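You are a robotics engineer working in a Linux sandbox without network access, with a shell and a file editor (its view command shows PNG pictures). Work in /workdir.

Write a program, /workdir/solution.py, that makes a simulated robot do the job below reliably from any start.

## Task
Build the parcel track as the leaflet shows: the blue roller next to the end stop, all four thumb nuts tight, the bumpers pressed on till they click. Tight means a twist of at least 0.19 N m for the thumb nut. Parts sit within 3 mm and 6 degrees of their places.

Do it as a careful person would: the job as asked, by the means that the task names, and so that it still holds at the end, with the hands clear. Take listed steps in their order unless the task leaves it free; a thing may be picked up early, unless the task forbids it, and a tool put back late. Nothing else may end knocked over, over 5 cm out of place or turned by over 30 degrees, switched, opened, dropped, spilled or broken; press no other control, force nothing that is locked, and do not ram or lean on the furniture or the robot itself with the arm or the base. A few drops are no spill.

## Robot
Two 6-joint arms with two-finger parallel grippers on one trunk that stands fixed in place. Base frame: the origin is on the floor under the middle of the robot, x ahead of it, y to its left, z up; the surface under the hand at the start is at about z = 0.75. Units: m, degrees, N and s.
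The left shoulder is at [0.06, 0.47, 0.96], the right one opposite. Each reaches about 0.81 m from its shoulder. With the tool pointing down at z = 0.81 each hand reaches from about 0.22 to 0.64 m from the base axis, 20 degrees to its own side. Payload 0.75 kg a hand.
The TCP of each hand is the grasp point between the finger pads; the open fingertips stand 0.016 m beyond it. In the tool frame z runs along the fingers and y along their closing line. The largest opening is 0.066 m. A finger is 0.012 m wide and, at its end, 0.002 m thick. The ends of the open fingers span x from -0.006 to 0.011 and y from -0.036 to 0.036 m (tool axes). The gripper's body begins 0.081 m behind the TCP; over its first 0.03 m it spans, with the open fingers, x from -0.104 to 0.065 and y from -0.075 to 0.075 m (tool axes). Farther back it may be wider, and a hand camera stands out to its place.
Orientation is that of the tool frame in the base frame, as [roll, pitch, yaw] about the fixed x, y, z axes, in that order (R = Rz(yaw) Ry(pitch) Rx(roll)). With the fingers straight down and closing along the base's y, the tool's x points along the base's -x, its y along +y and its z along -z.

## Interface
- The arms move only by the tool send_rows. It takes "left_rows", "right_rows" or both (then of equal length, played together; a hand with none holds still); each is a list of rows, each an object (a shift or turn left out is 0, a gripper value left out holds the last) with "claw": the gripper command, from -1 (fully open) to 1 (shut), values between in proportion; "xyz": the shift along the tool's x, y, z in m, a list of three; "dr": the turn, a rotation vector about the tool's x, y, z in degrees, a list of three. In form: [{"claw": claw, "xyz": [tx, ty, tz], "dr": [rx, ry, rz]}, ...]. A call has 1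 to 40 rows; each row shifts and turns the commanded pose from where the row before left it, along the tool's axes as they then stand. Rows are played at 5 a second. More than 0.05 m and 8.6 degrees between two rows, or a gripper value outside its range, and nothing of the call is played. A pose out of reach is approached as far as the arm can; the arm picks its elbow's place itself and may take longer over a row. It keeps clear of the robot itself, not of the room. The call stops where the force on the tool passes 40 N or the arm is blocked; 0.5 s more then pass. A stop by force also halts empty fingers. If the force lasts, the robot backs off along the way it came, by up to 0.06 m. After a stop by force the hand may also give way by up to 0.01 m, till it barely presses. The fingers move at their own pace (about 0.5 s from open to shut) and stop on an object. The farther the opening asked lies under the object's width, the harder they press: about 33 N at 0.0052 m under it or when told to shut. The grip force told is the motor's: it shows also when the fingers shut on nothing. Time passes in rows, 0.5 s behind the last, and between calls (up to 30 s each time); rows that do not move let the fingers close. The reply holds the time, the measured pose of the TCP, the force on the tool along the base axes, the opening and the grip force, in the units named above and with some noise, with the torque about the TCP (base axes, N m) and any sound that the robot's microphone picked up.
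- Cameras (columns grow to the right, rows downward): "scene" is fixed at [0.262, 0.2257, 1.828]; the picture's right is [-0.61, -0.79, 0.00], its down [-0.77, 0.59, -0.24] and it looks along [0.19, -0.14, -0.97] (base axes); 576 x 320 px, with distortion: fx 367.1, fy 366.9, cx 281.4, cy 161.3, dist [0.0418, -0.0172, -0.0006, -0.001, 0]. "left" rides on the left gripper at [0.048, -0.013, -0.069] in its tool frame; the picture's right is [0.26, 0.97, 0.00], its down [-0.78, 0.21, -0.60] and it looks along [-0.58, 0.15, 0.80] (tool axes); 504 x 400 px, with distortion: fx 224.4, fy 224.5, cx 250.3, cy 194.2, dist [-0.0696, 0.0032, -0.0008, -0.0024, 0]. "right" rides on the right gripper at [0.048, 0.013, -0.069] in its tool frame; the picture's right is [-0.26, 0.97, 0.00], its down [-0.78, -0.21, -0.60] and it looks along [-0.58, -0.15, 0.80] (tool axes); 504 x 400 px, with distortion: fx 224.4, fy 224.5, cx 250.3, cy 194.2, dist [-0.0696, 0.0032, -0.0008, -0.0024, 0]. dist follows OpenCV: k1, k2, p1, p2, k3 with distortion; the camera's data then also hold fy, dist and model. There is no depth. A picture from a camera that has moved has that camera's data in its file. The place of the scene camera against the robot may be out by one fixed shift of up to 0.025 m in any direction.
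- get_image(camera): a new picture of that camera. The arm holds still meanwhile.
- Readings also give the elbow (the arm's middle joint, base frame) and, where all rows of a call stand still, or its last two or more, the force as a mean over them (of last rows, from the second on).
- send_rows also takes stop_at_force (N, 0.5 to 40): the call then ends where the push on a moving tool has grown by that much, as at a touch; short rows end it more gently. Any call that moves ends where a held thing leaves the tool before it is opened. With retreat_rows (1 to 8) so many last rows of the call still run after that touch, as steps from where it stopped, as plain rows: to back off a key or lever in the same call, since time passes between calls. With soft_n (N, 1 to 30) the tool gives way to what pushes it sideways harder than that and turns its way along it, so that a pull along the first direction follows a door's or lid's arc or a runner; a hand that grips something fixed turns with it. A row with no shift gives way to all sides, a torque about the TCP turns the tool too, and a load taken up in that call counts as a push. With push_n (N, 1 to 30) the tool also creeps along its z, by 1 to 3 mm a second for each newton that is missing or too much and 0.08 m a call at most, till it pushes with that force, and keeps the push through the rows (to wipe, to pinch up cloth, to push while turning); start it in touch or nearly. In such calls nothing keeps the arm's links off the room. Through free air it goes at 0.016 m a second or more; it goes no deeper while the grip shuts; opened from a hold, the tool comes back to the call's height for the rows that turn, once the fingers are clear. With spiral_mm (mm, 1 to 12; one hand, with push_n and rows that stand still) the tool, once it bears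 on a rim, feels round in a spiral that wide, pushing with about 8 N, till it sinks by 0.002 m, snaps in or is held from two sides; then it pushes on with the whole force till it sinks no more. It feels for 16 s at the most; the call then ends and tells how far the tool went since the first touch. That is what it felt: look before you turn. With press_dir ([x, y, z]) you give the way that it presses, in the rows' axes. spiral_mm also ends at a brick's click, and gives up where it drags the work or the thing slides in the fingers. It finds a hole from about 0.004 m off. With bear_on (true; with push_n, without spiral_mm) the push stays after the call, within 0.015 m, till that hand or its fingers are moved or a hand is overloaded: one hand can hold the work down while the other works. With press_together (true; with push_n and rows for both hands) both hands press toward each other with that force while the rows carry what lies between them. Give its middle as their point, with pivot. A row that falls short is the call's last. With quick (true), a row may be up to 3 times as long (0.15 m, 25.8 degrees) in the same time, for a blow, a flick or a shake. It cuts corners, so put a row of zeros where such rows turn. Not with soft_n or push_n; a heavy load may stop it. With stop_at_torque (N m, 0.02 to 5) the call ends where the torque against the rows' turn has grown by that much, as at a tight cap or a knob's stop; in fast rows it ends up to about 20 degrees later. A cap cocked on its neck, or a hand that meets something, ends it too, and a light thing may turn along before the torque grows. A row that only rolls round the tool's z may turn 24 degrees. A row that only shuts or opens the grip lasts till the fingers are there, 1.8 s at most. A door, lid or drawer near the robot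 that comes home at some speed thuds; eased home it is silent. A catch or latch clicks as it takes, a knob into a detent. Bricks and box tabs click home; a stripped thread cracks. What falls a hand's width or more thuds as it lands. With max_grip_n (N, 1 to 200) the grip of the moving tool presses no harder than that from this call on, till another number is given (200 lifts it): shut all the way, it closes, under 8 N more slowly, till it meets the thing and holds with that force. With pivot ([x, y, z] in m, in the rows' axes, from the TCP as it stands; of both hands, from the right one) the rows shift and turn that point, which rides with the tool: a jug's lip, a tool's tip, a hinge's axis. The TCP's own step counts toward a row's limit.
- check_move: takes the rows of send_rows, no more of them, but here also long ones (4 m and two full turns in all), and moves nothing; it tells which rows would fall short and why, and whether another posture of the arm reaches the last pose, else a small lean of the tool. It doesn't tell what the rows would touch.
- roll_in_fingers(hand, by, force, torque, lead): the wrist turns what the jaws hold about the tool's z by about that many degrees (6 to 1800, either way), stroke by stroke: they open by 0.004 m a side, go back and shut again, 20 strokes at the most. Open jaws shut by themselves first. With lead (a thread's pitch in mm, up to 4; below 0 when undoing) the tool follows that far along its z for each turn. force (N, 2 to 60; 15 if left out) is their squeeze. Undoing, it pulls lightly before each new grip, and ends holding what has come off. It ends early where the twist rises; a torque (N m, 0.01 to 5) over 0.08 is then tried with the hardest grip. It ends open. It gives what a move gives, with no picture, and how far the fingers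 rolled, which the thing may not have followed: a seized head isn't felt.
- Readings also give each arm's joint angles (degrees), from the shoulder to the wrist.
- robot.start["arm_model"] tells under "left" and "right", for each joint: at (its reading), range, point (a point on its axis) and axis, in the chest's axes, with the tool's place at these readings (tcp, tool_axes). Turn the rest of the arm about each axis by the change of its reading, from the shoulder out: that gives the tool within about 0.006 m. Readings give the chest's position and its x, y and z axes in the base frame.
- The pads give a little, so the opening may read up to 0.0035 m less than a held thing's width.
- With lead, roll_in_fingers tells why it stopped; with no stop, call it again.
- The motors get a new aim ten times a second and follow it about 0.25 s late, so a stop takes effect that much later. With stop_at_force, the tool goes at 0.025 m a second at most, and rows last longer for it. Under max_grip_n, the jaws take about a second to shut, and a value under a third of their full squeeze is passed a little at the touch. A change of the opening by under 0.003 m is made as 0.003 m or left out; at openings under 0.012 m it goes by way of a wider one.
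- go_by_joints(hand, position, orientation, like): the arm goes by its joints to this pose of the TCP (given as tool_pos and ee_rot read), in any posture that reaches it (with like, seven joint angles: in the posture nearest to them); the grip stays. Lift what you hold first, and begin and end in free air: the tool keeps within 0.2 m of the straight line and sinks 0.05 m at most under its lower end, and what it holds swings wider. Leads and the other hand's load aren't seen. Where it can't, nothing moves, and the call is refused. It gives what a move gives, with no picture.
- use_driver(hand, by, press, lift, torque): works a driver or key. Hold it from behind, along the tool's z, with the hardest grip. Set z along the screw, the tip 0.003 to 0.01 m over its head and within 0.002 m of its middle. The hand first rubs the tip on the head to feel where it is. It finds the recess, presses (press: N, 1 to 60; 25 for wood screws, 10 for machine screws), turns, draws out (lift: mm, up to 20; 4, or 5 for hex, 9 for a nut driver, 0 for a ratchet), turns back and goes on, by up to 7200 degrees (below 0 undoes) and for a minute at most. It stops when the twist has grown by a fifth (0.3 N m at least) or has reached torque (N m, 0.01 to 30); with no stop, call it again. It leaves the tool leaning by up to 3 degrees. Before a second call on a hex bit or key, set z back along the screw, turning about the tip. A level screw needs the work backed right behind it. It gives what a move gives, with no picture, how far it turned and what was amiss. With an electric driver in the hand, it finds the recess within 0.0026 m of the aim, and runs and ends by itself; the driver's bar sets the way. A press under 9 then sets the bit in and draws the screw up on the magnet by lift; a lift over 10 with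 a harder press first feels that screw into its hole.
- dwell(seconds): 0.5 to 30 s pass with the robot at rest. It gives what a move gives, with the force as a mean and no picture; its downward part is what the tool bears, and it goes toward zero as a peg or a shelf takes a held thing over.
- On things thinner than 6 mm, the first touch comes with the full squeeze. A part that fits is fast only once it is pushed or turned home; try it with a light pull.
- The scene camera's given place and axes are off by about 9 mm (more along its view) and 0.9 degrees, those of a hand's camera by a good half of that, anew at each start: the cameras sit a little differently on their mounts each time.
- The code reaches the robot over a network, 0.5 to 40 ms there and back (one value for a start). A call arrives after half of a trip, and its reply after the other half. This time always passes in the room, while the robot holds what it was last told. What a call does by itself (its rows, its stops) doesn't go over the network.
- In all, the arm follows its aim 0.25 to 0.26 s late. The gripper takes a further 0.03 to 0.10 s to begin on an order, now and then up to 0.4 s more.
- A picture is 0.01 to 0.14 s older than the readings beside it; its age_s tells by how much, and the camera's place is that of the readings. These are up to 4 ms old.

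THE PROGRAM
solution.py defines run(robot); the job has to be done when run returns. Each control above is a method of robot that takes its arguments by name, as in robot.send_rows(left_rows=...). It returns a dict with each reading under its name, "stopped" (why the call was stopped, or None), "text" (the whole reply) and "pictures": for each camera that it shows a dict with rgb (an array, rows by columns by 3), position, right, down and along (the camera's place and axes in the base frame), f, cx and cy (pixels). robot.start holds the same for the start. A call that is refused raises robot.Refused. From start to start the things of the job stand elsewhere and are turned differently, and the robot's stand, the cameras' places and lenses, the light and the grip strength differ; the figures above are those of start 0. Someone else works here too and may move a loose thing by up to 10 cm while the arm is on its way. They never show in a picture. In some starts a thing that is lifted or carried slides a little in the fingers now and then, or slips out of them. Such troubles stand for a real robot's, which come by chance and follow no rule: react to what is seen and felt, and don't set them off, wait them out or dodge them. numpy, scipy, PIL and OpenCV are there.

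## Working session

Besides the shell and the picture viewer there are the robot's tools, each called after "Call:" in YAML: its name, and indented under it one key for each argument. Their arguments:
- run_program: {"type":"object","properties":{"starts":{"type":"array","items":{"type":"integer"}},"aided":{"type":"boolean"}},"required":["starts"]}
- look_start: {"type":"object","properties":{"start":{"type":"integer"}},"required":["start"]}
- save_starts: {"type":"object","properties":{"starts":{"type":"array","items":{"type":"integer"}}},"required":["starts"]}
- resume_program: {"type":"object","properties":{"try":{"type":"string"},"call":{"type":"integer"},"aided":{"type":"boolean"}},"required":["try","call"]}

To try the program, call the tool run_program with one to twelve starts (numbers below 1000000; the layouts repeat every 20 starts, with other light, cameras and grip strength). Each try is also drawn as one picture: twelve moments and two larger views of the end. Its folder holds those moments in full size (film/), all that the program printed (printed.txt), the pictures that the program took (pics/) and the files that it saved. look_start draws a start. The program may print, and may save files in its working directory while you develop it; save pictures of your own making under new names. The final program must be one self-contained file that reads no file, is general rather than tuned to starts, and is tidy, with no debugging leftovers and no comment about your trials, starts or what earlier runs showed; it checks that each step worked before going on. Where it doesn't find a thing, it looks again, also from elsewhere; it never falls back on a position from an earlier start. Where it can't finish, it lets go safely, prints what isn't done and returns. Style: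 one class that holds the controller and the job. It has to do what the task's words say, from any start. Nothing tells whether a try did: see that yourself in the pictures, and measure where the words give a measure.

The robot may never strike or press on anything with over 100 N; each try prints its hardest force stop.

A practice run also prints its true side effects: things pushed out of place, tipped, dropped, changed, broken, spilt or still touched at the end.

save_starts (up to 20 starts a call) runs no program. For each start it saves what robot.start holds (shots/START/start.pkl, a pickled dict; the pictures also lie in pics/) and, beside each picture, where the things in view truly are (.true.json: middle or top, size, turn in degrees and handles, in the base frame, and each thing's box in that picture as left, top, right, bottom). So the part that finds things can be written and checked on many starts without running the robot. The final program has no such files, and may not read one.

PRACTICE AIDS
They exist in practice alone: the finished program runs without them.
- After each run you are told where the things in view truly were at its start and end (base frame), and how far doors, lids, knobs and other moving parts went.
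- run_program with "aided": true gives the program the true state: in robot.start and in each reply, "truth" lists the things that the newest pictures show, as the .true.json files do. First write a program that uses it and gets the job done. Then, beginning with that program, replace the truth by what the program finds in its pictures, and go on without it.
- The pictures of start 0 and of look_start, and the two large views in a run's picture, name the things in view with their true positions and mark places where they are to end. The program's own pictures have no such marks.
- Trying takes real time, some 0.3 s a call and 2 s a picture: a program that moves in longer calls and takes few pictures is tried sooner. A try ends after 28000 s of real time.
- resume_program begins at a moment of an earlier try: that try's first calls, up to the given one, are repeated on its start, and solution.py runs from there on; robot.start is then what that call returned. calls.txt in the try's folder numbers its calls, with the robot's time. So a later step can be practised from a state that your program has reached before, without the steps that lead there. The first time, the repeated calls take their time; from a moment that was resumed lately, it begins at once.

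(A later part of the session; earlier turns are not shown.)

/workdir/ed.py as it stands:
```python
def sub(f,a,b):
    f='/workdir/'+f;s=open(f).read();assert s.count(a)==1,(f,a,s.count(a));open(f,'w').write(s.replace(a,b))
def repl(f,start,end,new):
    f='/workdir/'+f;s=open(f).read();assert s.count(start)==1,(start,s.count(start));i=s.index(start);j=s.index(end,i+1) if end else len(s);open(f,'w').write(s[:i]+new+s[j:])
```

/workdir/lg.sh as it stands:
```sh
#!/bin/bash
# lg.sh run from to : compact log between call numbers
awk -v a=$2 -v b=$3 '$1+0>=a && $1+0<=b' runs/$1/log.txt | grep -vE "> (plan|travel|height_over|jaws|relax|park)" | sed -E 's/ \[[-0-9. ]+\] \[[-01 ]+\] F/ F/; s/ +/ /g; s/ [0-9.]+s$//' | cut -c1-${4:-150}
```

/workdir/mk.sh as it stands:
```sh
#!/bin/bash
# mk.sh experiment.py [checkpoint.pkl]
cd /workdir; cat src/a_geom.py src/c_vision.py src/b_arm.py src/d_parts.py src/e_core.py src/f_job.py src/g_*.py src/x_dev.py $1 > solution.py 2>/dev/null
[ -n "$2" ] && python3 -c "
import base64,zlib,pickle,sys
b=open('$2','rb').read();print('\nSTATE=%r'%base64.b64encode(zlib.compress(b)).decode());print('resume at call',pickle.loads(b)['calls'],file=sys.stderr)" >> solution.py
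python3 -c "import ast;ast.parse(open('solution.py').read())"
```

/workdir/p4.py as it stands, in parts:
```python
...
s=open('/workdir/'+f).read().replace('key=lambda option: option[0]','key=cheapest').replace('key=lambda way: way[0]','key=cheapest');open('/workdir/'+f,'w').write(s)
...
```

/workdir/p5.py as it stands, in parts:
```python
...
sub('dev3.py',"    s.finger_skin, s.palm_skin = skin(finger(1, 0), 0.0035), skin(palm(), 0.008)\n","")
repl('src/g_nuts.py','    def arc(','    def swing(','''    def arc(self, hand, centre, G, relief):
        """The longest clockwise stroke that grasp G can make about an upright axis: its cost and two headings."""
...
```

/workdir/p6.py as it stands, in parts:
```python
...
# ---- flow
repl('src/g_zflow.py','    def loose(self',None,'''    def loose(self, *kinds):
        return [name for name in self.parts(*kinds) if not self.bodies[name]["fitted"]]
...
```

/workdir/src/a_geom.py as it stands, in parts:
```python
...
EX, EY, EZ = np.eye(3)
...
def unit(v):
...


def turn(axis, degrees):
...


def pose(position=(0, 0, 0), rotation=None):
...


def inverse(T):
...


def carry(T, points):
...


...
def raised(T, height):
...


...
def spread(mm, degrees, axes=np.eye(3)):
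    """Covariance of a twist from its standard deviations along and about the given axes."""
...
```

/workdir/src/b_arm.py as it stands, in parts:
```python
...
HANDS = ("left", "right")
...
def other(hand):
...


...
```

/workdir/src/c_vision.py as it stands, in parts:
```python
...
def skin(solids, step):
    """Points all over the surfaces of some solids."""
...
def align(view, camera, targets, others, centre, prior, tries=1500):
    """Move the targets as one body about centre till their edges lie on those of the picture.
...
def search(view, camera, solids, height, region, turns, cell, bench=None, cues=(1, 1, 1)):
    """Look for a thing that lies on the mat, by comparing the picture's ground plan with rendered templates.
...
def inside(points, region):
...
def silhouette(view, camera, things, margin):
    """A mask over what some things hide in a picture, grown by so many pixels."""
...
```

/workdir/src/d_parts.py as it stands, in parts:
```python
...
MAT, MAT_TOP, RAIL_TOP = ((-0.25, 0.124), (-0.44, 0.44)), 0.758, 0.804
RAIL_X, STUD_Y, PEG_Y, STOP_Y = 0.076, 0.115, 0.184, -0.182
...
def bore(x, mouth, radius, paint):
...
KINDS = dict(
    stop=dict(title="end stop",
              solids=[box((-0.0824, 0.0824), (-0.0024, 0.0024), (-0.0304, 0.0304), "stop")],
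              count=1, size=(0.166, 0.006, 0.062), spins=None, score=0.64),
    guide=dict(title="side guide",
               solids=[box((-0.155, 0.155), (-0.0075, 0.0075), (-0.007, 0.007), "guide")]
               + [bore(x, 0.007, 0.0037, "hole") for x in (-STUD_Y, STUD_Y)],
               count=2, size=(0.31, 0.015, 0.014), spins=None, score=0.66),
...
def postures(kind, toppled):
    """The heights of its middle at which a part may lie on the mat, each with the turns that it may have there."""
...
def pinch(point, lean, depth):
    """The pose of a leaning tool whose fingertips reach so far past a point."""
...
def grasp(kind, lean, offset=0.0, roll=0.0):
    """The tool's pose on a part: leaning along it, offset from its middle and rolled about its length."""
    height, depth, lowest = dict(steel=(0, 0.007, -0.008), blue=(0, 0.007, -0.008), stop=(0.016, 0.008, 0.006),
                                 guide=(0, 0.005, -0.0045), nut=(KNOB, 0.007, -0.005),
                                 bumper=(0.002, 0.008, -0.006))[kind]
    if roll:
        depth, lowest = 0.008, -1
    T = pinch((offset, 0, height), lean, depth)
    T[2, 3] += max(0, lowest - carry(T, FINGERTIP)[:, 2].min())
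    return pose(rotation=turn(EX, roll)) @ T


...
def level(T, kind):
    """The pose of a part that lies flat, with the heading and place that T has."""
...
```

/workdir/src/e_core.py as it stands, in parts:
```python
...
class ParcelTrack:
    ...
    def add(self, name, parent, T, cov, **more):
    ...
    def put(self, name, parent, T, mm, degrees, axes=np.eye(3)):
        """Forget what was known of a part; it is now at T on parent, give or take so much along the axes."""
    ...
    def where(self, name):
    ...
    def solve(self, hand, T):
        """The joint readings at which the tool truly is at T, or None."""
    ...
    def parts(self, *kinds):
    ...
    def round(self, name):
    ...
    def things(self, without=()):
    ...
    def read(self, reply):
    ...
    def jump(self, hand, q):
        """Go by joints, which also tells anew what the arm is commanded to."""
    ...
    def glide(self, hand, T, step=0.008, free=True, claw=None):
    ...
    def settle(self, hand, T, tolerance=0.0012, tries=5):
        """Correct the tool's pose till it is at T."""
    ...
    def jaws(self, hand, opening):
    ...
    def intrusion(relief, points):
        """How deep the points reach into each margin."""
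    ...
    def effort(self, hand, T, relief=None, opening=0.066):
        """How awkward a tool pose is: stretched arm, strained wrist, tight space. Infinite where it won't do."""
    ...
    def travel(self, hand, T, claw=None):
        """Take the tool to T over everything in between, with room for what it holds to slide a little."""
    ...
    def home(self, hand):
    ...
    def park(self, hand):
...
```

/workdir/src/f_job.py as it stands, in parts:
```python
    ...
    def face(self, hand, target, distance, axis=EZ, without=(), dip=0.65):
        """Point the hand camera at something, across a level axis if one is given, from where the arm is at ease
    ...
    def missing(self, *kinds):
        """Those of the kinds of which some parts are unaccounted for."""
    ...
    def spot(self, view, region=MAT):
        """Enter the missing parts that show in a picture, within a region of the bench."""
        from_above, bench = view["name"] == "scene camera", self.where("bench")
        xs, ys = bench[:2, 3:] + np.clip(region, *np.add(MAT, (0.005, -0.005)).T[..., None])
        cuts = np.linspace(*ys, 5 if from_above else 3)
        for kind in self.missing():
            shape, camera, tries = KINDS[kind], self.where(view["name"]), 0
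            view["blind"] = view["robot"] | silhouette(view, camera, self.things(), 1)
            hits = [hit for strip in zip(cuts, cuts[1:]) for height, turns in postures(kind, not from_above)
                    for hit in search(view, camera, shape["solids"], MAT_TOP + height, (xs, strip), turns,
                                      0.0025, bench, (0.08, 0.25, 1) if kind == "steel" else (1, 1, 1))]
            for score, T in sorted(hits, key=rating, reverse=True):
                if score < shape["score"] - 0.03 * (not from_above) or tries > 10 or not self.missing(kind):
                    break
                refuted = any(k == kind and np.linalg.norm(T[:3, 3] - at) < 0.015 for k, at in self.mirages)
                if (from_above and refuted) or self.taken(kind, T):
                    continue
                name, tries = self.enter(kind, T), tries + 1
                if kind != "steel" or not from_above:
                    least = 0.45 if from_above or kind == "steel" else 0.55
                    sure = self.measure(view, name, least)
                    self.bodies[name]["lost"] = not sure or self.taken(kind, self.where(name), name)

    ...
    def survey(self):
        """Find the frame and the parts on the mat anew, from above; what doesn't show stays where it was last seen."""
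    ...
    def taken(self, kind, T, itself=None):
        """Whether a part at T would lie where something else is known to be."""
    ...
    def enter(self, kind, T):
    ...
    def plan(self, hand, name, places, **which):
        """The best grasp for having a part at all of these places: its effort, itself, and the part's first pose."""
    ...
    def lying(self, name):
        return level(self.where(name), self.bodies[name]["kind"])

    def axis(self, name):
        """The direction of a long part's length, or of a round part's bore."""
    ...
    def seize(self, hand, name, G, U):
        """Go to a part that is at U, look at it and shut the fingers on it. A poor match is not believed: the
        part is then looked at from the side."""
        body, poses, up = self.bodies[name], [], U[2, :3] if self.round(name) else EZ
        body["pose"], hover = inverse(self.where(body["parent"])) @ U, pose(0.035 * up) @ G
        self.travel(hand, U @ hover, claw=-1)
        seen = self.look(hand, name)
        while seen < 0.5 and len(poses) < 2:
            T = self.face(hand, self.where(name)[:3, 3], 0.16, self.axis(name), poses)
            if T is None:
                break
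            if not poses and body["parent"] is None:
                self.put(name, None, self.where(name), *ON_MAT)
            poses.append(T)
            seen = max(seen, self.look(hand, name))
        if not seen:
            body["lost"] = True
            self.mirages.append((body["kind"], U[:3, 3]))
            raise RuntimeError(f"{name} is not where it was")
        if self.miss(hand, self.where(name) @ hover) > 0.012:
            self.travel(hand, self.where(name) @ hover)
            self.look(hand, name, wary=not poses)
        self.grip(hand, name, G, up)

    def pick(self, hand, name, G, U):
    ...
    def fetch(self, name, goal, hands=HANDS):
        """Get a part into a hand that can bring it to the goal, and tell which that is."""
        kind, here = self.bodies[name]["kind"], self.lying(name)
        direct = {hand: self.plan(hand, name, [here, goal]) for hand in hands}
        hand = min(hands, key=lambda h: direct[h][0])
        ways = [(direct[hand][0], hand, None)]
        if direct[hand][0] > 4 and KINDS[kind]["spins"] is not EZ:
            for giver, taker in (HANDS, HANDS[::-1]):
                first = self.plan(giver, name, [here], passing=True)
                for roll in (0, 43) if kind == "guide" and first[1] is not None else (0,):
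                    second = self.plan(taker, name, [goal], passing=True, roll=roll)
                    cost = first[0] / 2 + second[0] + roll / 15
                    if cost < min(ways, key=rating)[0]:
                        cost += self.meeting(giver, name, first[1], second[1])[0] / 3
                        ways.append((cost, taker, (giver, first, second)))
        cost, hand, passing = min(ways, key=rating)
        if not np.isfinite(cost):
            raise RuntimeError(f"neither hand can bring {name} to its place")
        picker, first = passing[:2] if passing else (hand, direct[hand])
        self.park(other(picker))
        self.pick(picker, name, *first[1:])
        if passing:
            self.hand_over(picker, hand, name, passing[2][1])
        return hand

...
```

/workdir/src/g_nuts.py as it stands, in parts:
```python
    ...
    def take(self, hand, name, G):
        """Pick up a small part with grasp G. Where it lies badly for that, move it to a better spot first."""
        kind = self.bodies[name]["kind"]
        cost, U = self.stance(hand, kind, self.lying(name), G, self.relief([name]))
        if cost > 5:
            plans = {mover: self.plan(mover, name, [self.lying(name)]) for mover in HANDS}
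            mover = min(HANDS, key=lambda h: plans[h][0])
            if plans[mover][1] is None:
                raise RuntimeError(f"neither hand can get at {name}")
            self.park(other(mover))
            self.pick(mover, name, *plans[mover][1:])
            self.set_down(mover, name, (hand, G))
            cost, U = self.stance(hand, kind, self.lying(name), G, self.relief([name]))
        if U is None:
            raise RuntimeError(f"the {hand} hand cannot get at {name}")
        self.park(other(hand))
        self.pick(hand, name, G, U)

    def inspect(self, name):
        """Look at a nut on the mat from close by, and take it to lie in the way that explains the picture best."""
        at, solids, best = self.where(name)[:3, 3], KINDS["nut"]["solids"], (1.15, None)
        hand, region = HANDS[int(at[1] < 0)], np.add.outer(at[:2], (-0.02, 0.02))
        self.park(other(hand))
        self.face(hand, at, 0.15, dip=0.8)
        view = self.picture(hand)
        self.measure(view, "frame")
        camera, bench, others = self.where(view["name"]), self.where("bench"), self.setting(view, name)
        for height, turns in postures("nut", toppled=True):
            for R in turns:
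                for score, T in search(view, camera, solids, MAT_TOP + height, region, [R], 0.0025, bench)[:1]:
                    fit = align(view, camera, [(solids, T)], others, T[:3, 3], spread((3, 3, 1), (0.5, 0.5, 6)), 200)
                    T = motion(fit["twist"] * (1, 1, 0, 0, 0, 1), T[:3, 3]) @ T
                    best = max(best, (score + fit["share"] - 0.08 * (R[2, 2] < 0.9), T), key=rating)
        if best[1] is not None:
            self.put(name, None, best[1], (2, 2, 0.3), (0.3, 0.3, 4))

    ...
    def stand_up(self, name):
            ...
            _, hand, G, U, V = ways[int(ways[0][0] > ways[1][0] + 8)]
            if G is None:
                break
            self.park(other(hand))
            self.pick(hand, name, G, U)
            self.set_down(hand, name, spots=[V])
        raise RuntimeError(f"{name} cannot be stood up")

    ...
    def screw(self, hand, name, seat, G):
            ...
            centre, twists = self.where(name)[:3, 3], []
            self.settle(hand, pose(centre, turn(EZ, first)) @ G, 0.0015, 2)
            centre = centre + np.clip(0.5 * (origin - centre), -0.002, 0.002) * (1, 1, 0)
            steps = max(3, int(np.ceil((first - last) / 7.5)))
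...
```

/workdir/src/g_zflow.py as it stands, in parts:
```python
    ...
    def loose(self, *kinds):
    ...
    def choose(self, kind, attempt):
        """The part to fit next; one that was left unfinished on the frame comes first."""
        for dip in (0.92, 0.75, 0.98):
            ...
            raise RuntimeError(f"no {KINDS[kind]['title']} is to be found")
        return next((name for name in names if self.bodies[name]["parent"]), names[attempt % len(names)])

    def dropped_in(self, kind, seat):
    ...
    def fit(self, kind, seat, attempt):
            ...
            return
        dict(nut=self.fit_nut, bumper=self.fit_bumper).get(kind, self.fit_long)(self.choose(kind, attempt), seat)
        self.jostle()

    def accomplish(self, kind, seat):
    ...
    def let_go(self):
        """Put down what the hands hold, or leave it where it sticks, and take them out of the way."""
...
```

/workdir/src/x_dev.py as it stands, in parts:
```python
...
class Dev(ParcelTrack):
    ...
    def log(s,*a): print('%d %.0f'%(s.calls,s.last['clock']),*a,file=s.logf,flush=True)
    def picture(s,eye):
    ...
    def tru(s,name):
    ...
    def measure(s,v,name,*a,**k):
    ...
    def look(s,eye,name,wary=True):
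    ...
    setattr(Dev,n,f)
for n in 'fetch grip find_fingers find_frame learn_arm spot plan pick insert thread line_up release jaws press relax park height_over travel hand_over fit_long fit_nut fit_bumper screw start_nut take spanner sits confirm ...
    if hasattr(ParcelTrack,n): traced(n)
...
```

View /workdir/v/m.png

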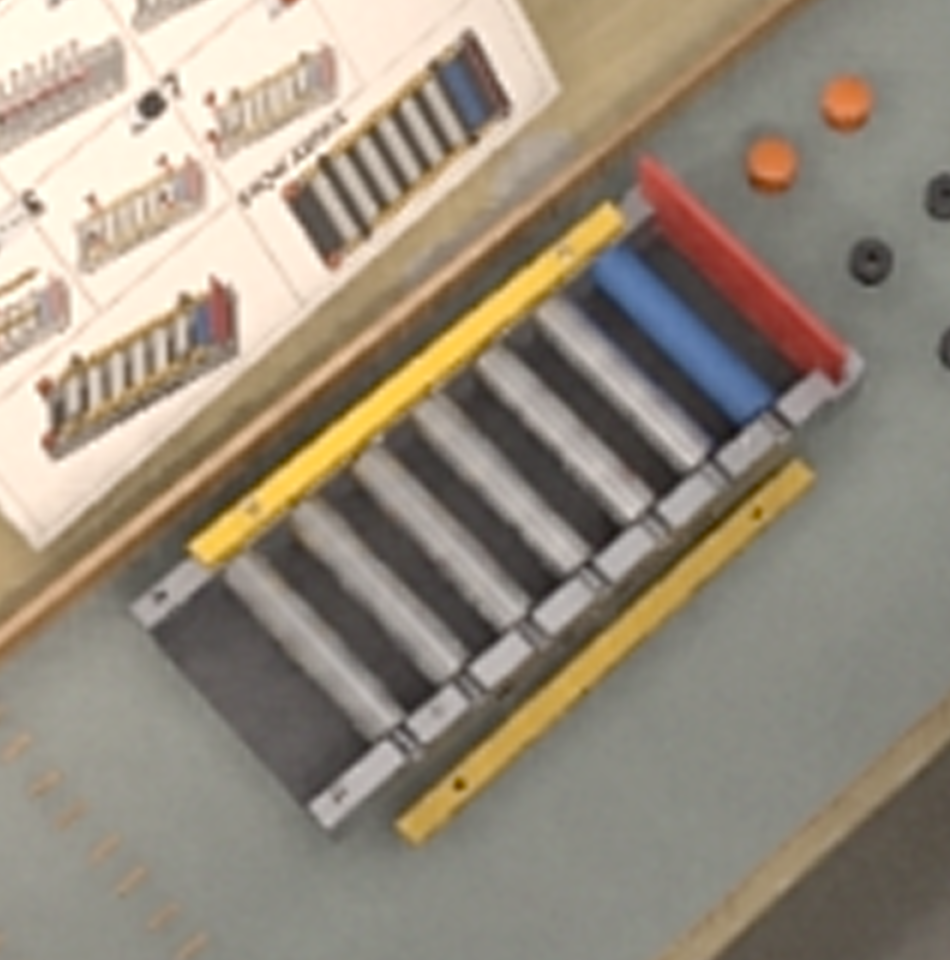

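```bash
cd /workdir; cat > src/g_stray.py <<'E'

    # ------------------------------------------------------------ parts that have gone astray

    def refute(self, name):
        """A close look does not show a part where it was thought to be."""
        self.bodies[name]["lost"] = True
        self.mirages.append((self.bodies[name]["kind"], self.where(name)[:3, 3]))
        raise RuntimeError(f"{name} is not where it was")

    def refuted(self, kind, T):
        return any(k == kind and np.linalg.norm(T[:2, 3] - at[:2]) < 0.015 for k, at in self.mirages)

    def visit(self, name, distance):
        """Point the nearer hand's camera at a loose part, and tell which hand that is."""
        at = self.where(name)[:3, 3]
        hand = HANDS[int(at[1] < 0)]
        self.park(other(hand))
        self.face(hand, at, distance, EZ if self.round(name) else self.axis(name), dip=0.8)
        return hand

    def rake(self, name):
        """Draw a part that lies too tight for a grip into the open, with the shut fingertips behind it."""
        if not self.look(self.visit(name, 0.17), name):
            self.refute(name)
        shape, relief, options = KINDS[self.bodies[name]["kind"]], self.relief([name]), [(np.inf,)]
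        (length, width, height), stroke = shape["size"], 0.05
        footprint = skin(shape["solids"], 0.005) * (1, 1, 0) + (0, 0, 0.0125 - height / 2)
        for yaw in range(0, 360, 30 if self.round(name) else 180):
            U = level(self.where(name), "frame") @ pose(rotation=turn(EZ, yaw))
            crowding = sum(self.intrusion(relief, carry(U, footprint + y * EY)).any() for y in np.arange(8) * 0.01)
            if crowding < 6 and inside(carry(inverse(self.where("bench")) @ U, footprint + stroke * EY), MAT).all():
                for hand, offset, behind, roll, heading, lean in itertools.product(
                        HANDS, [0] if self.round(name) else length * np.arange(-2, 3) / 6,
                        (0.012, 0.009, 0.006, 0.004, 0.002, -0.002), (0, 10, 20, 25), (0, 180), (0, 20, 40)):
                    T = (U @ pose((offset, -width / 2 - behind, 0.007 - height / 2), turn(EX, -roll) @ turn(EZ, heading))
                         @ pinch(np.zeros(3), lean, 0))
                    cost = crowding + 10 * abs(offset) - 900 * behind + roll / 20 + lean / 40
                    options.append((cost + self.effort(hand, T, relief, 0), hand, T, U[:3, 1]))
        cost, *best = min(options, key=rating)
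        if np.isfinite(cost) and self.bodies[name]["kind"] != "stop":
            hand, T, way = best
            self.park(other(hand))
            self.travel(hand, raised(T, 0.05), claw=-1)
            self.look(hand, name, wary=False)
            self.glide(hand, raised(T, height), 0.005, claw=1)
            self.settle(hand, raised(T, height), 0.0008)
            self.glide(hand, T, 0.003, free=False)
            self.glide(hand, pose(stroke * way) @ T, 0.003, free=False)
            self.glide(hand, raised(pose((stroke - 0.008) * way) @ T, 0.05), 0.008)
        raise RuntimeError(f"neither hand can get at {name}")

    def find_fallen_guides(self):
        """Look for a missing guide on top of other things, by its colour, and find out how the loose ones lie."""
        for hand in HANDS:
            self.park(hand)
        view, bench = self.picture("scene"), self.where("bench")
        camera, (_, turns) = self.where(view["name"]), postures("guide", False)[0]
        if self.missing("guide"):
            view["blind"] = view["robot"] | silhouette(view, camera, self.things(["frame"] + self.parts("steel")), 1)
            hits = search(view, camera, KINDS["guide"]["solids"], RAIL_TOP - 0.015,
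                          bench[:2, 3:] + ((-0.24, 0.1), (-0.3, 0.3)), turns, 0.0025, bench, (0, 1, 1))
            self.log("FALLEN", [(round(s, 2), T[:3, 3]) for s, T in hits[:4]])  # DEV
            for T in [T for score, T in hits if score > 0.6 and not self.refuted("guide", T)][:1]:
                self.enter("guide", T)
        for name in self.loose("guide"):
            if self.bodies[name]["parent"] is None:
                self.pin_down(name, view)

    def pin_down(self, name, from_above):
        """Find a guide's height and slope from above and from the side, and see where its holes point."""
        T, eye = self.lying(name), self.where(from_above["name"])[:3, 3]
        T[:3, 3] += (eye - T[:3, 3]) * (RAIL_TOP - 0.015 - T[2, 3]) / (eye[2] - T[2, 3])
        self.put(name, None, T, (7, 7, 18), (4, 6, 3), T[:3, :3])
        self.measure(from_above, name)
        view = self.picture(self.visit(name, 0.2))
        self.measure(view, "frame")
        if not self.measure(view, name):
            self.refute(name)
        T, flat = self.where(name), MAT_TOP + KINDS["guide"]["size"][2] / 2
        if T[2, 3] < flat + 0.004:
            T = pose((*T[:2, 3], flat), level(T, "guide")[:3, :3])
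        bar, *holes = KINDS["guide"]["solids"]
        counts = [(align(view, self.where(view["name"]), [(holes, U)], [([bar], U)] + view["grippers"], U[:3, 3],
                         spread(1.5, 0.2))["count"], U) for U in (T, T @ pose(rotation=turn(EX, 90)))]
        self.log("HOLES", counts[0][0], counts[1][0], T[:3, 3], T[2, :3], self.tru(name))  # DEV
        self.put(name, None, counts[int(counts[1][0] > counts[0][0] + 3)][1], (1.5, 1.5, 1), 0.6)
E
python3 - <<'E'
from ed import *
sub('src/d_parts.py','''               + [bore(x, 0.007, 0.0037, "hole") for x in (-STUD_Y, STUD_Y)],''','''               + [bore(x, z, 0.0037, "hole") for x in (-STUD_Y, STUD_Y) for z in (0.007, -0.007)],''')
sub('src/d_parts.py','    if roll:\n','    if roll % 90:\n')
sub('src/f_job.py','''                refuted = any(k == kind and np.linalg.norm(T[:3, 3] - at) < 0.015 for k, at in self.mirages)
                if (from_above and refuted) or self.taken(kind, T):''','''                if (from_above and self.refuted(kind, T)) or self.taken(kind, T):''')
sub('src/f_job.py','''        if not seen:
            body["lost"] = True
            self.mirages.append((body["kind"], U[:3, 3]))
            raise RuntimeError(f"{name} is not where it was")
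''','''        if not seen:
            self.refute(name)
''')
sub('src/f_job.py','''        return level(self.where(name), self.bodies[name]["kind"])
''','''        """The pose from which a loose part is picked up; only a guide is ever taken to lie aslant or on its side."""
        kind = self.bodies[name]["kind"]
        return self.where(name) if kind == "guide" else level(self.where(name), kind)
''')
sub('src/f_job.py','''        body, poses, up = self.bodies[name], [], U[2, :3] if self.round(name) else EZ
''','''        body, poses, up = self.bodies[name], [], U[2, :3] if self.round(name) else unit(-G[:3, 2] * (0, 1, 1))
''')
sub('src/f_job.py','''                first = self.plan(giver, name, [here], passing=True)
''','''                first = self.plan(giver, name, [here], passing=True, roll=90 * (abs(here[2, 2]) < 0.7))
''')
sub('src/f_job.py','''            raise RuntimeError(f"neither hand can bring {name} to its place")
''','''            self.rake(name)
''')
sub('src/g_nuts.py','''                raise RuntimeError(f"neither hand can get at {name}")
''','''                self.rake(name)
''')
sub('src/g_nuts.py','''        at, solids, best = self.where(name)[:3, 3], KINDS["nut"]["solids"], (1.15, None)
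        hand, region = HANDS[int(at[1] < 0)], np.add.outer(at[:2], (-0.02, 0.02))
        self.park(other(hand))
        self.face(hand, at, 0.15, dip=0.8)
        view = self.picture(hand)
''','''        solids, best = KINDS["nut"]["solids"], (1.15, None)
        view, region = self.picture(self.visit(name, 0.15)), np.add.outer(self.where(name)[:2, 3], (-0.02, 0.02))
''')
sub('src/g_nuts.py','''            if G is None:
                break
            self.park(other(hand))
            self.pick(hand, name, G, U)
''','''            if G is None:
                self.rake(name)
            self.park(other(hand))
            self.pick(hand, name, G, U)
''')
sub('src/g_nuts.py','''            self.settle(hand, pose(centre, turn(EZ, first)) @ G, 0.0015, 2)
''','''            for tolerance in (0.0015, 0.0028):
                self.settle(hand, pose(centre, turn(EZ, first)) @ G, tolerance, 2)
''')
sub('src/g_zflow.py','''        """The part to fit next; one that was left unfinished on the frame comes first."""''','''        """The part to fit next; one that is on the frame or on other things comes first."""''')
sub('src/g_zflow.py','''        return next((name for name in names if self.bodies[name]["parent"]), names[attempt % len(names)])
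''','''        aloft = [name for name in names if self.where(name)[2, 3] > MAT_TOP + KINDS[kind]["size"][2] / 2 + 0.006]
        return (aloft or names)[attempt % len(aloft or names)]
''')
sub('src/g_zflow.py','''            return
        dict(nut=''','''            return
        if attempt and kind == "guide":
            self.find_fallen_guides()
        dict(nut=''')
sub('src/x_dev.py',"stand_up dropped_in'","stand_up dropped_in rake pin_down find_fallen_guides'")
E
cat mkfinal.sh; grep -n "lying(" src/*.py
```

```text
#!/bin/bash
cd /workdir
python3 - <<'PY'
import re
parts=[open('src/'+f).read() for f in ('0_head.txt','a_geom.py','c_vision.py','b_arm.py','d_parts.py','e_core.py','f_job.py','g_nuts.py','g_zflow.py')]
s=''.join(parts)+'\n\ndef run(robot):\n    ParcelTrack(robot).build()\n'
s=''.join(l for l in s.splitlines(True) if not l.rstrip().endswith('# DEV'))
s=re.sub(r'\n+(?=# -{20})','\n\n\n',s)
s=re.sub(r'\n+(?=    # -{20})','\n\n',s)
open('final.py','w').write(s)
PY
python3 -c "import ast;ast.parse(open('final.py').read())"; awk 'length>120{print FILENAME": "FNR" long"}' final.py; wc -l final.py
src/f_job.py:216:    def lying(self, name):
src/f_job.py:330:        kind, here = self.bodies[name]["kind"], self.lying(name)
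src/g_nuts.py:7:        cost, U = self.stance(hand, kind, self.lying(name), G, self.relief([name]))
src/g_nuts.py:9:            plans = {mover: self.plan(mover, name, [self.lying(name)]) for mover in HANDS}
src/g_nuts.py:16:            cost, U = self.stance(hand, kind, self.lying(name), G, self.relief([name]))
src/g_stray.py:71:        T, eye = self.lying(name), self.where(from_above["name"])[:3, 3]
```

```bash
cd /workdir; python3 - <<'E'
from ed import *
sub('src/g_stray.py','''            self.travel(hand, raised(T, 0.05), claw=-1)
            self.look(hand, name, wary=False)
            self.glide(hand, raised(T, height), 0.005, claw=1)
''','''            self.travel(hand, raised(T, 0.04), claw=1)
            self.look(hand, name, wary=False)
            self.glide(hand, raised(T, height), 0.005)
''')
sub('src/g_stray.py','''        """Draw a part that lies too tight for a grip into the open, with the shut fingertips behind it."""
''','''        """Draw a part that lies too tight for a grip into the open, with the shut fingertips behind it.
        The step fails all the same, so that it is begun anew."""
''')
sub('src/g_stray.py','''            hand, T, way = best
''','''            hand, T, way = best
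            self.log("RAKE", cost, hand, (inverse(self.lying(name)) @ T)[:3, 3], T[:3, 2], way)  # DEV
''')
sub('mkfinal.sh',"'g_nuts.py',","'g_nuts.py','g_stray.py',")
E
cat > e19.py <<'E'
def experiment(s):
    # goes on from a later call of the same try; the first attempt counts as failed
    s.read(s.robot.start)
    for h in HANDS: s.jump(h,s.solve(h,s.home(h)))
    fit=s.fit;s.checkpoint=lambda t:0
    def again(kind,seat,attempt):
        if not attempt: s.k+=1;raise RuntimeError('forced')
        return fit(kind,seat,attempt)
    s.fit=again
    s.accomplish(*s.todo[s.k]);print('done')
E
./mk.sh e19.py runs/037_start162/ck_09.pkl; sed -n 386,392p runs/037_start162/calls.txt | cut -c1-150
```

```text
386 829.7 s send_rows
387 836.3 s send_rows
388 837.0 s go_by_joints
389 837.0 s get_image
390 843.5 s send_rows
391 844.6 s send_rows
392 845.6 s send_rows
resume at call 369
```

Call:
resume_program:
  try: "037_start162"
  call: 388
  aided: true

```text
start 162: the program ran to its end; ended at 995 s after 84 calls; force stops 0; side effects: none; picture: runs/038_start162/film.png
truly, at the start (base frame, m): steel roller middle [0.599, 0.295, 0.771], turned 0.0 degrees; steel roller middle [0.395, 0.295, 0.771], turned 0.0 degrees; steel roller middle [0.65, 0.295, 0.771], turned 0.0 degrees; steel roller middle [0.446, 0.295, 0.771], turned 0.0 degrees; steel roller middle [0.701, 0.295, 0.771], turned 0.0 degrees; steel roller middle [0.548, 0.295, 0.771], turned 0.0 degrees; brake roller middle [0.497, 0.295, 0.771], turned 0.0 degrees; end stop middle [0.55, -0.43, 0.789], turned -90.0 degrees; side guide middle [0.472, -0.05, 0.765], turned -90.0 degrees; side guide middle [0.416, -0.03, 0.765], turned -90.0 degrees; entry bumper middle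 [0.665, -0.3, 0.769], turned -90.0 degrees; thumb nut middle [0.58, -0.3, 0.767], turned -90.0 degrees; thumb nut middle [0.58, -0.362, 0.767], turned -90.0 degrees; entry bumper middle [0.665, -0.362, 0.769], turned -90.0 degrees; thumb nut middle [0.505, -0.3, 0.767], turned -90.0 degrees; thumb nut middle [0.489, -0.384, 0.767], turned -19.0 degrees
truly, at the end (base frame, m): steel roller middle [0.611, -0.04, 0.796], turned -90.0 degrees; steel roller middle [0.61, 0.051, 0.796], turned -90.0 degrees; steel roller middle [0.61, -0.086, 0.796], turned -90.0 degrees; steel roller middle [0.61, 0.006, 0.796], turned -90.0 degrees; steel roller middle [0.611, -0.132, 0.796], turned -90.0 degrees; steel roller middle [0.611, 0.098, 0.796], turned -90.0 degrees; brake roller middle [0.611, -0.178, 0.796], turned -90.0 degrees; end stop middle [0.611, -0.222, 0.809], turned -90.0 degrees; side guide middle [0.687, -0.04, 0.811], turned -90.0 degrees; side guide middle [0.533, -0.04, 0.811], turned -90.0 degrees; entry bumper middle [0.665, -0.3, 0.769], turned -90.0 degrees; thumb nut middle [0.58, -0.3, 0.767], turned -90.0 degrees; thumb nut middle [0.58, -0.362, 0.767], turned -90.0 degrees; entry bumper middle [0.665, -0.362, 0.769], turned -90.0 degrees; thumb nut middle [0.505, -0.3, 0.767], turned -90.0 degrees; thumb nut middle [0.489, -0.384, 0.767], turned -19.0 degrees
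done
```

```bash
cd /workdir; ./lg.sh 038_start162 369 420 170 | head -90
```

```text
370 838 BELIEVE left [-0.1 0.7 -0.4 -0.1 0. -0. ]
371 838 BELIEVE right [-53.4 -64.2 67.6 7.7 45.6 53.6]
372 839 op 0.0661 0.2 F [2.0, 1.0, -1.2] [0.11, -0.16, 0.02] at [0.2985 0.5605 0.9513]
373 840 op 0.0661 0.1 F [1.7, 0.1, 0.5] [0.11, -0.17, -0.02] at [0.2985 0.5604 0.9513]
374 842 op 0.032 0.1 F [0.4, 0.0, -0.4] [-0.1, -0.13, 0.05] at [ 0.3004 -0.5594 0.9498]
375 843 op 0.0419 0.1 F [-1.3, 0.4, -1.6] [-0.12, -0.08, 0.05] at [ 0.3005 -0.5589 0.9499]
375 843 > survey
376 843 v117 s frame ok 0.45 252 [0.5 0.6 1.4|0.0 -0.0 -0.0] far 1.7
376 843 > spot
376 843 v117 s guide 2 ok 0.85 117 [3.5 -1.2 -0.2|-0.0 -0.1 1.0] far 0.9 [-2.5 0.2 0. ]
376 843 v117 s bumper 1 ok 1.00 28 [0.3 -0.1 -0.0|-0.0 0.0 0.0] far 0.1 [-5.7 -0.9 -0. ]
376 843 v117 s bumper 2 ok 1.00 29 [-0.5 -0.2 -0.0|-0.0 -0.0 -0.0] far 0.1 [-3.9 -3. -0. ]
376 843 v117 s nut 1 ok 0.81 25 [-0.4 0.6 -0.1|0.0 -0.0 -0.0] far 0.2 [-5.6 -1. -0. ]
376 843 v117 s nut 2 ok 0.85 28 [0.7 -0.3 -0.0|-0.0 -0.0 0.0] far 0.2 [-5.5 -1.4 0. ]
376 843 v117 s nut 3 ok 0.81 26 [1.0 0.2 -0.0|-0.0 -0.0 0.0] far 0.2 [-5.3 -0.4 0. ]
376 843 v117 s nut 4 ok 0.83 25 [1.3 -0.2 -0.0|-0.0 0.0 0.0] far 0.3 [-4.9 -0.8 0. ]
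376 843 STEP 10 guide [-0.076 0. 0.007] 1
376 843 > find_fallen_guides
377 843 > pin_down guide 2
377 843 v118 s guide 2 ok 0.83 108 [2.0 -1.1 -6.0|1.7 -6.1 0.5] far 1.6 [-6.7 4.8 20.7]
377 843 > face right 0.2
378 857 drive r 28 [-0.2 -0.0 0.6|0.2 0.0 0.1] F [-7.3, -8.5, 0.0]
378 857 face right dist 200 [ 0.6 0. -0.8] [ 54. 42. 59. -17. 66. 62.]
379 857 v119 r frame ok 0.64 242 [1.2 -1.3 0.4|-0.2 -0.3 0.1] far 1.5
379 857 v119 r guide 2 ok 1.00 358 [5.0 -4.2 -20.6|-0.0 3.8 0.2] far 2.3 [-2.3 0.7 0.8]
379 857 HOLES 31 0 [ 0.5047 -0.0263 0.765 ] [0. 0. 1.] {'centre': [0.507, -0.027, 0.765], 'yaw': -88.0, 'tilt': 0, 'foot_top_z': [0.758, 0.772]}
379 857 > fit_long guide 2
379 857 > fetch guide 2
379 857 plan 4.0 grasp [-46. 0. 13.] tool z [ 0. 0.34 -0.94] q [ 34. 53. 52. 18. 63. -59.]
379 857 plan 5.3 grasp [-50. 0. 12.] tool z [-0. -0.64 -0.77] q [-34. 59. 46. -42. 56. 66.]
379 857 > rake guide 2
379 857 > face right 0.17
380 860 drive r 5 [1.7 0.2 1.1|0.3 -0.0 -0.1] F [-6.4, -7.5, 1.2]
380 860 face right dist 170 [ 0.6 0. -0.8] [ 51. 48. 58. -17. 61. 62.]
381 860 v120 r frame ok 0.58 204 [0.0 0.4 0.7|0.1 -0.1 0.1] far 1.0
381 860 v120 r guide 2 ok 1.00 328 [0.5 -0.5 -0.1|0.2 -1.2 -0.0] far 2.0 [-2. 0.4 0.1]
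381 860 RAKE -2.4148577409389094 left [ 0.1009 -0.01 0.014 ] [ 0.4225 0.0099 -0.9063] [-0.9997 -0.0233 0. ]
382 868 drive r 28 [-1.0 -0.3 -0.5|0.1 -0.2 0.1] F [4.9, -1.8, 0.4]
383 876 drive l 32 [-1.0 -0.6 1.2|-0.2 -0.2 -0.1] F [1.0, -1.7, 2.5]
384 876 v121 l frame ok 0.69 153 [-1.2 -0.9 -0.4|-0.2 0.1 -0.0] far 1.1
384 876 v121 l guide 2 ok 0.95 92 [-0.6 0.5 0.6|-0.1 0.3 -0.1] far 1.1 [-2.2 0.6 0.2]
385 878 drive l 6 [-1.1 1.3 -1.9|0.5 0.1 -0.2] F [-6.5, 6.1, 1.5]
386 879 drive l 1 [2.7 -2.4 4.8|-0.4 -0.4 0.1] F [-2.1, 1.4, -2.4]
387 880 drive l 2 [2.0 -2.1 3.8|-0.4 -0.3 0.1] F [6.8, -7.8, -3.4]
388 881 drive l 1 [1.5 -1.2 2.7|-0.2 -0.2 0.1] F [8.5, -8.7, -2.6]
389 882 drive l 1 [0.7 -0.2 1.0|-0.1 -0.1 0.1] F [9.3, -8.7, -3.5]
390 883 drive l 1 [0.6 -0.1 1.2|-0.1 -0.1 0.1] F [8.6, -9.1, -2.6]
391 885 drive l 6 [0.1 0.6 0.2|0.1 -0.1 -0.2] F [1.3, -0.4, 3.6]
392 890 drive l 17 [7.8 4.2 5.4|-0.4 -0.8 0.3] F [7.7, -6.3, -1.3]
393 892 drive l 6 [-1.5 -0.5 -2.4|-0.0 -0.1 -0.2] F [1.0, -1.6, -4.5]
393 892 FAIL 10 guide neither hand can get at guide 2 ['fit_long', 'fetch', 'rake']
394 893 op 0.0 24.3 F [4.6, -4.4, 0.2] [0.16, 0.09, 0.08] at [0.4698 0.0721 0.8286]
395 894 op 0.0101 0.0 F [-0.8, 0.7, -0.9] [-0.18, -0.07, -0.07] at [0.4698 0.0721 0.8287]
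396 896 drive l 6 [-0.5 0.1 -1.4|0.2 -0.0 -0.3] F [0.8, -0.1, -4.4]
397 902 drive l 27 [0.3 0.1 0.6|-0.1 0.1 0.1] F [6.6, 2.2, -0.8]
398 903 op 0.0661 0.1 F [3.0, -0.4, -0.5] [0.02, 0.14, 0.05] at [ 0.2972 -0.5608 0.9495]
399 904 op 0.0661 0.0 F [2.1, -0.5, 1.2] [0.01, 0.16, -0.01] at [ 0.2971 -0.5607 0.9495]
399 904 > survey
400 904 v122 s frame ok 0.51 292 [-0.0 0.2 0.7|0.0 0.0 -0.0] far 0.7
400 904 > spot
400 904 v122 s guide 2 ok 0.87 112 [0.3 0.6 -0.3|0.0 -0.1 0.1] far 0.3 [-2.6 -0.4 -0. ]
400 904 v122 s bumper 1 ok 0.96 27 [0.1 0.1 -0.0|-0.0 0.0 0.0] far 0.0 [-5.8 -0.7 -0. ]
400 904 v122 s bumper 2 ok 1.00 28 [-0.1 -0.7 -0.0|-0.0 0.0 -0.0] far 0.1 [-6. -1. 0.]
400 904 v122 s nut 1 ok 0.81 26 [-0.6 0.7 -0.1|0.0 -0.0 -0.0] far 0.2 [-5.8 -0.9 -0. ]
400 904 v122 s nut 2 ok 0.81 25 [0.8 0.1 -0.0|-0.0 -0.0 0.0] far 0.2 [-5.4 -0.5 0. ]
400 904 v122 s nut 3 ok 0.85 28 [0.5 0.1 -0.0|-0.0 -0.0 0.0] far 0.1 [-5.7 -1. -0. ]
400 904 v122 s nut 4 ok 0.79 23 [1.1 -0.1 -0.0|-0.0 0.0 0.0] far 0.2 [-5.1 -0.7 0. ]
400 904 STEP 10 guide [-0.076 0. 0.007] 2
400 904 > find_fallen_guides
401 904 > pin_down guide 2
401 904 v123 s guide 2 ok 0.86 110 [1.4 -1.3 -6.2|3.1 -4.0 0.3] far 1.3 [-6.7 3.8 20.1]
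401 904 > face right 0.2
402 918 drive r 27 [0.2 1.4 0.6|0.2 -0.1 0.3] F [-6.0, -6.5, 0.3]
402 918 face right dist 200 [ 0.58 0.12 -0.8 ] [ 54. 35. 72. -15. 57. 52.]
403 918 v124 r frame ok 0.60 264 [1.1 -0.3 0.6|-0.2 -0.3 0.1] far 1.0
403 918 v124 r guide 2 ok 1.00 357 [4.9 -3.8 -20.0|-1.2 2.0 -0.2] far 2.3 [-2.8 -0.1 1.6]
403 918 HOLES 16 0 [ 0.4812 -0.0271 0.765 ] [0. 0. 1.] {'centre': [0.484, -0.027, 0.765], 'yaw': -80.0, 'tilt': 0, 'foot_top_z': [0.758, 0.772]}
403 918 > fit_long guide 2
403 918 > fetch guide 2
403 918 plan 6.4 grasp [-50. 0. 12.] tool z [ 0.11 -0.63 -0.77] q [-39. 49. 78. -55. 32. 75.]
403 918 plan 3.3 grasp [-46. 0. 13.] tool z [ 0.06 -0.34 -0.94] q [-43. 55. 58. -17. 51. 38.]
403 918 plan 4.0 grasp [-46. 0. 13.] tool z [ 0. 0.34 -0.94] q [ 34. 53. 52. 18. 63. -59.]
403 918 plan 5.3 grasp [-50. 0. 12.] tool z [-0. -0.64 -0.77] q [-34. 59. 46. -42. 56. 66.]
404 927 drive r 27 [-0.2 -0.4 1.9|-0.0 -0.1 0.0] F [4.2, -1.1, -1.0]
404 927 > pick left guide 2
404 927 > seize left guide 2
405 934 drive l 32 [0.9 -0.5 1.5|-0.3 0.1 0.1] F [1.3, -0.6, 2.7]
406 934 v125 l frame ok 0.56 164 [0.4 -0.3 0.2|0.1 -0.3 -0.1] far 0.8
406 934 v125 l guide 2 ok 0.91 143 [0.1 -0.3 0.4|-0.1 -0.6 0.3] far 1.1 [-2.8 -0.3 0.3]
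406 934 > grip left guide 2
```

```bash
cd /workdir; cat > e20.py <<'E'
def experiment(s):
    # the guide is let fall in several places, to try the recovery
    s.read(s.robot.start)
    for h in HANDS: s.jump(h,s.solve(h,s.home(h)))
    s.checkpoint=lambda t:0
    thread=s.thread
    drops=[(-0.03,0,0.032,102,0),(-0.1,0.0,0.04,115,0),(-0.16,0,-0.012,90,62),(-0.0945,0,0.012,90,0)]
    def drop(hand,name,*a):
        if not drops: return thread(hand,name,*a)
        x,y,z,yaw,roll=drops.pop(0);G=inverse(s.bodies[name]['pose']);best=(np.inf,None)
        for r in {roll,-roll}:
            for f in (0,180):
                U=s.where('frame')@pose((x,y,z),turn(EZ,yaw+f)@turn(EX,r))
                best=min(best,(s.effort(hand,U@G,s.relief(),.02),U),key=rating)
        s.log('DROP',x,y,z,yaw,roll,best[0])
        if best[1] is None: return drop(hand,name,*a)
        s.travel(hand,best[1]@G);s.jaws(hand,.03);s.k2=0
        raise RuntimeError('dropped')
    s.thread=drop
    kind,seat=s.todo[s.k];s.k+=1;s.k2=1
    while s.k2<5:
        try:
            s.let_go();s.survey();s.fails=0;s.fit(kind,seat,s.k2);print('done');return
        except RuntimeError as e: print(s.calls,e);s.k2+=1
E
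./mk.sh e20.py runs/037_start162/ck_09.pkl
```

```text
resume at call 369
```

Call:
resume_program:
  try: "037_start162"
  call: 388
  aided: true

```text
start 162: the program ran to its end; ended at 1506 s after 440 calls; force stops 0; side effects: rt guide1 is still touched; picture: runs/039_start162/film.png
truly, at the start (base frame, m): steel roller middle [0.599, 0.295, 0.771], turned 0.0 degrees; steel roller middle [0.395, 0.295, 0.771], turned 0.0 degrees; steel roller middle [0.65, 0.295, 0.771], turned 0.0 degrees; steel roller middle [0.446, 0.295, 0.771], turned 0.0 degrees; steel roller middle [0.701, 0.295, 0.771], turned 0.0 degrees; steel roller middle [0.548, 0.295, 0.771], turned 0.0 degrees; brake roller middle [0.497, 0.295, 0.771], turned 0.0 degrees; end stop middle [0.55, -0.43, 0.789], turned -90.0 degrees; side guide middle [0.472, -0.05, 0.765], turned -90.0 degrees; side guide middle [0.416, -0.03, 0.765], turned -90.0 degrees; entry bumper middle [0.665, -0.3, 0.769], turned -90.0 degrees; thumb nut middle [0.58, -0.3, 0.767], turned -90.0 degrees; thumb nut middle [0.58, -0.362, 0.767], turned -90.0 degrees; entry bumper middle [0.665, -0.362, 0.769], turned -90.0 degrees; thumb nut middle [0.505, -0.3, 0.767], turned -90.0 degrees; thumb nut middle [0.489, -0.384, 0.767], turned -19.0 degrees
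truly, at the end (base frame, m): steel roller middle [0.611, -0.039, 0.796], turned -90.0 degrees; steel roller middle [0.611, 0.052, 0.796], turned -90.0 degrees; steel roller middle [0.611, -0.086, 0.796], turned -90.0 degrees; steel roller middle [0.61, 0.006, 0.796], turned -90.0 degrees; steel roller middle [0.611, -0.132, 0.796], turned -90.0 degrees; steel roller middle [0.611, 0.098, 0.796], turned -90.0 degrees; brake roller middle [0.612, -0.178, 0.796], turned -90.0 degrees; end stop middle [0.611, -0.222, 0.809], turned -90.0 degrees; side guide middle [0.687, -0.04, 0.811], turned -90.0 degrees; side guide middle [0.533, -0.039, 0.844], turned -90.0 degrees; entry bumper middle [0.665, -0.3, 0.769], turned -90.0 degrees; thumb nut middle [0.58, -0.362, 0.767], turned -90.0 degrees; entry bumper middle [0.665, -0.362, 0.769], turned -90.0 degrees; thumb nut middle [0.505, -0.3, 0.767], turned -90.0 degrees; track kit board middle [0.55, -0.04, 0.769], turned -90.0 degrees; track frame middle [0.61, -0.04, 0.792], turned -90.0 degrees
387 neither hand can get at guide 2
405 dropped
426 dropped
446 neither hand can get at guide 2
465 neither hand can get at guide 2
631 guide 2 does not go into its place
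809 guide 2 does not go into its place
```

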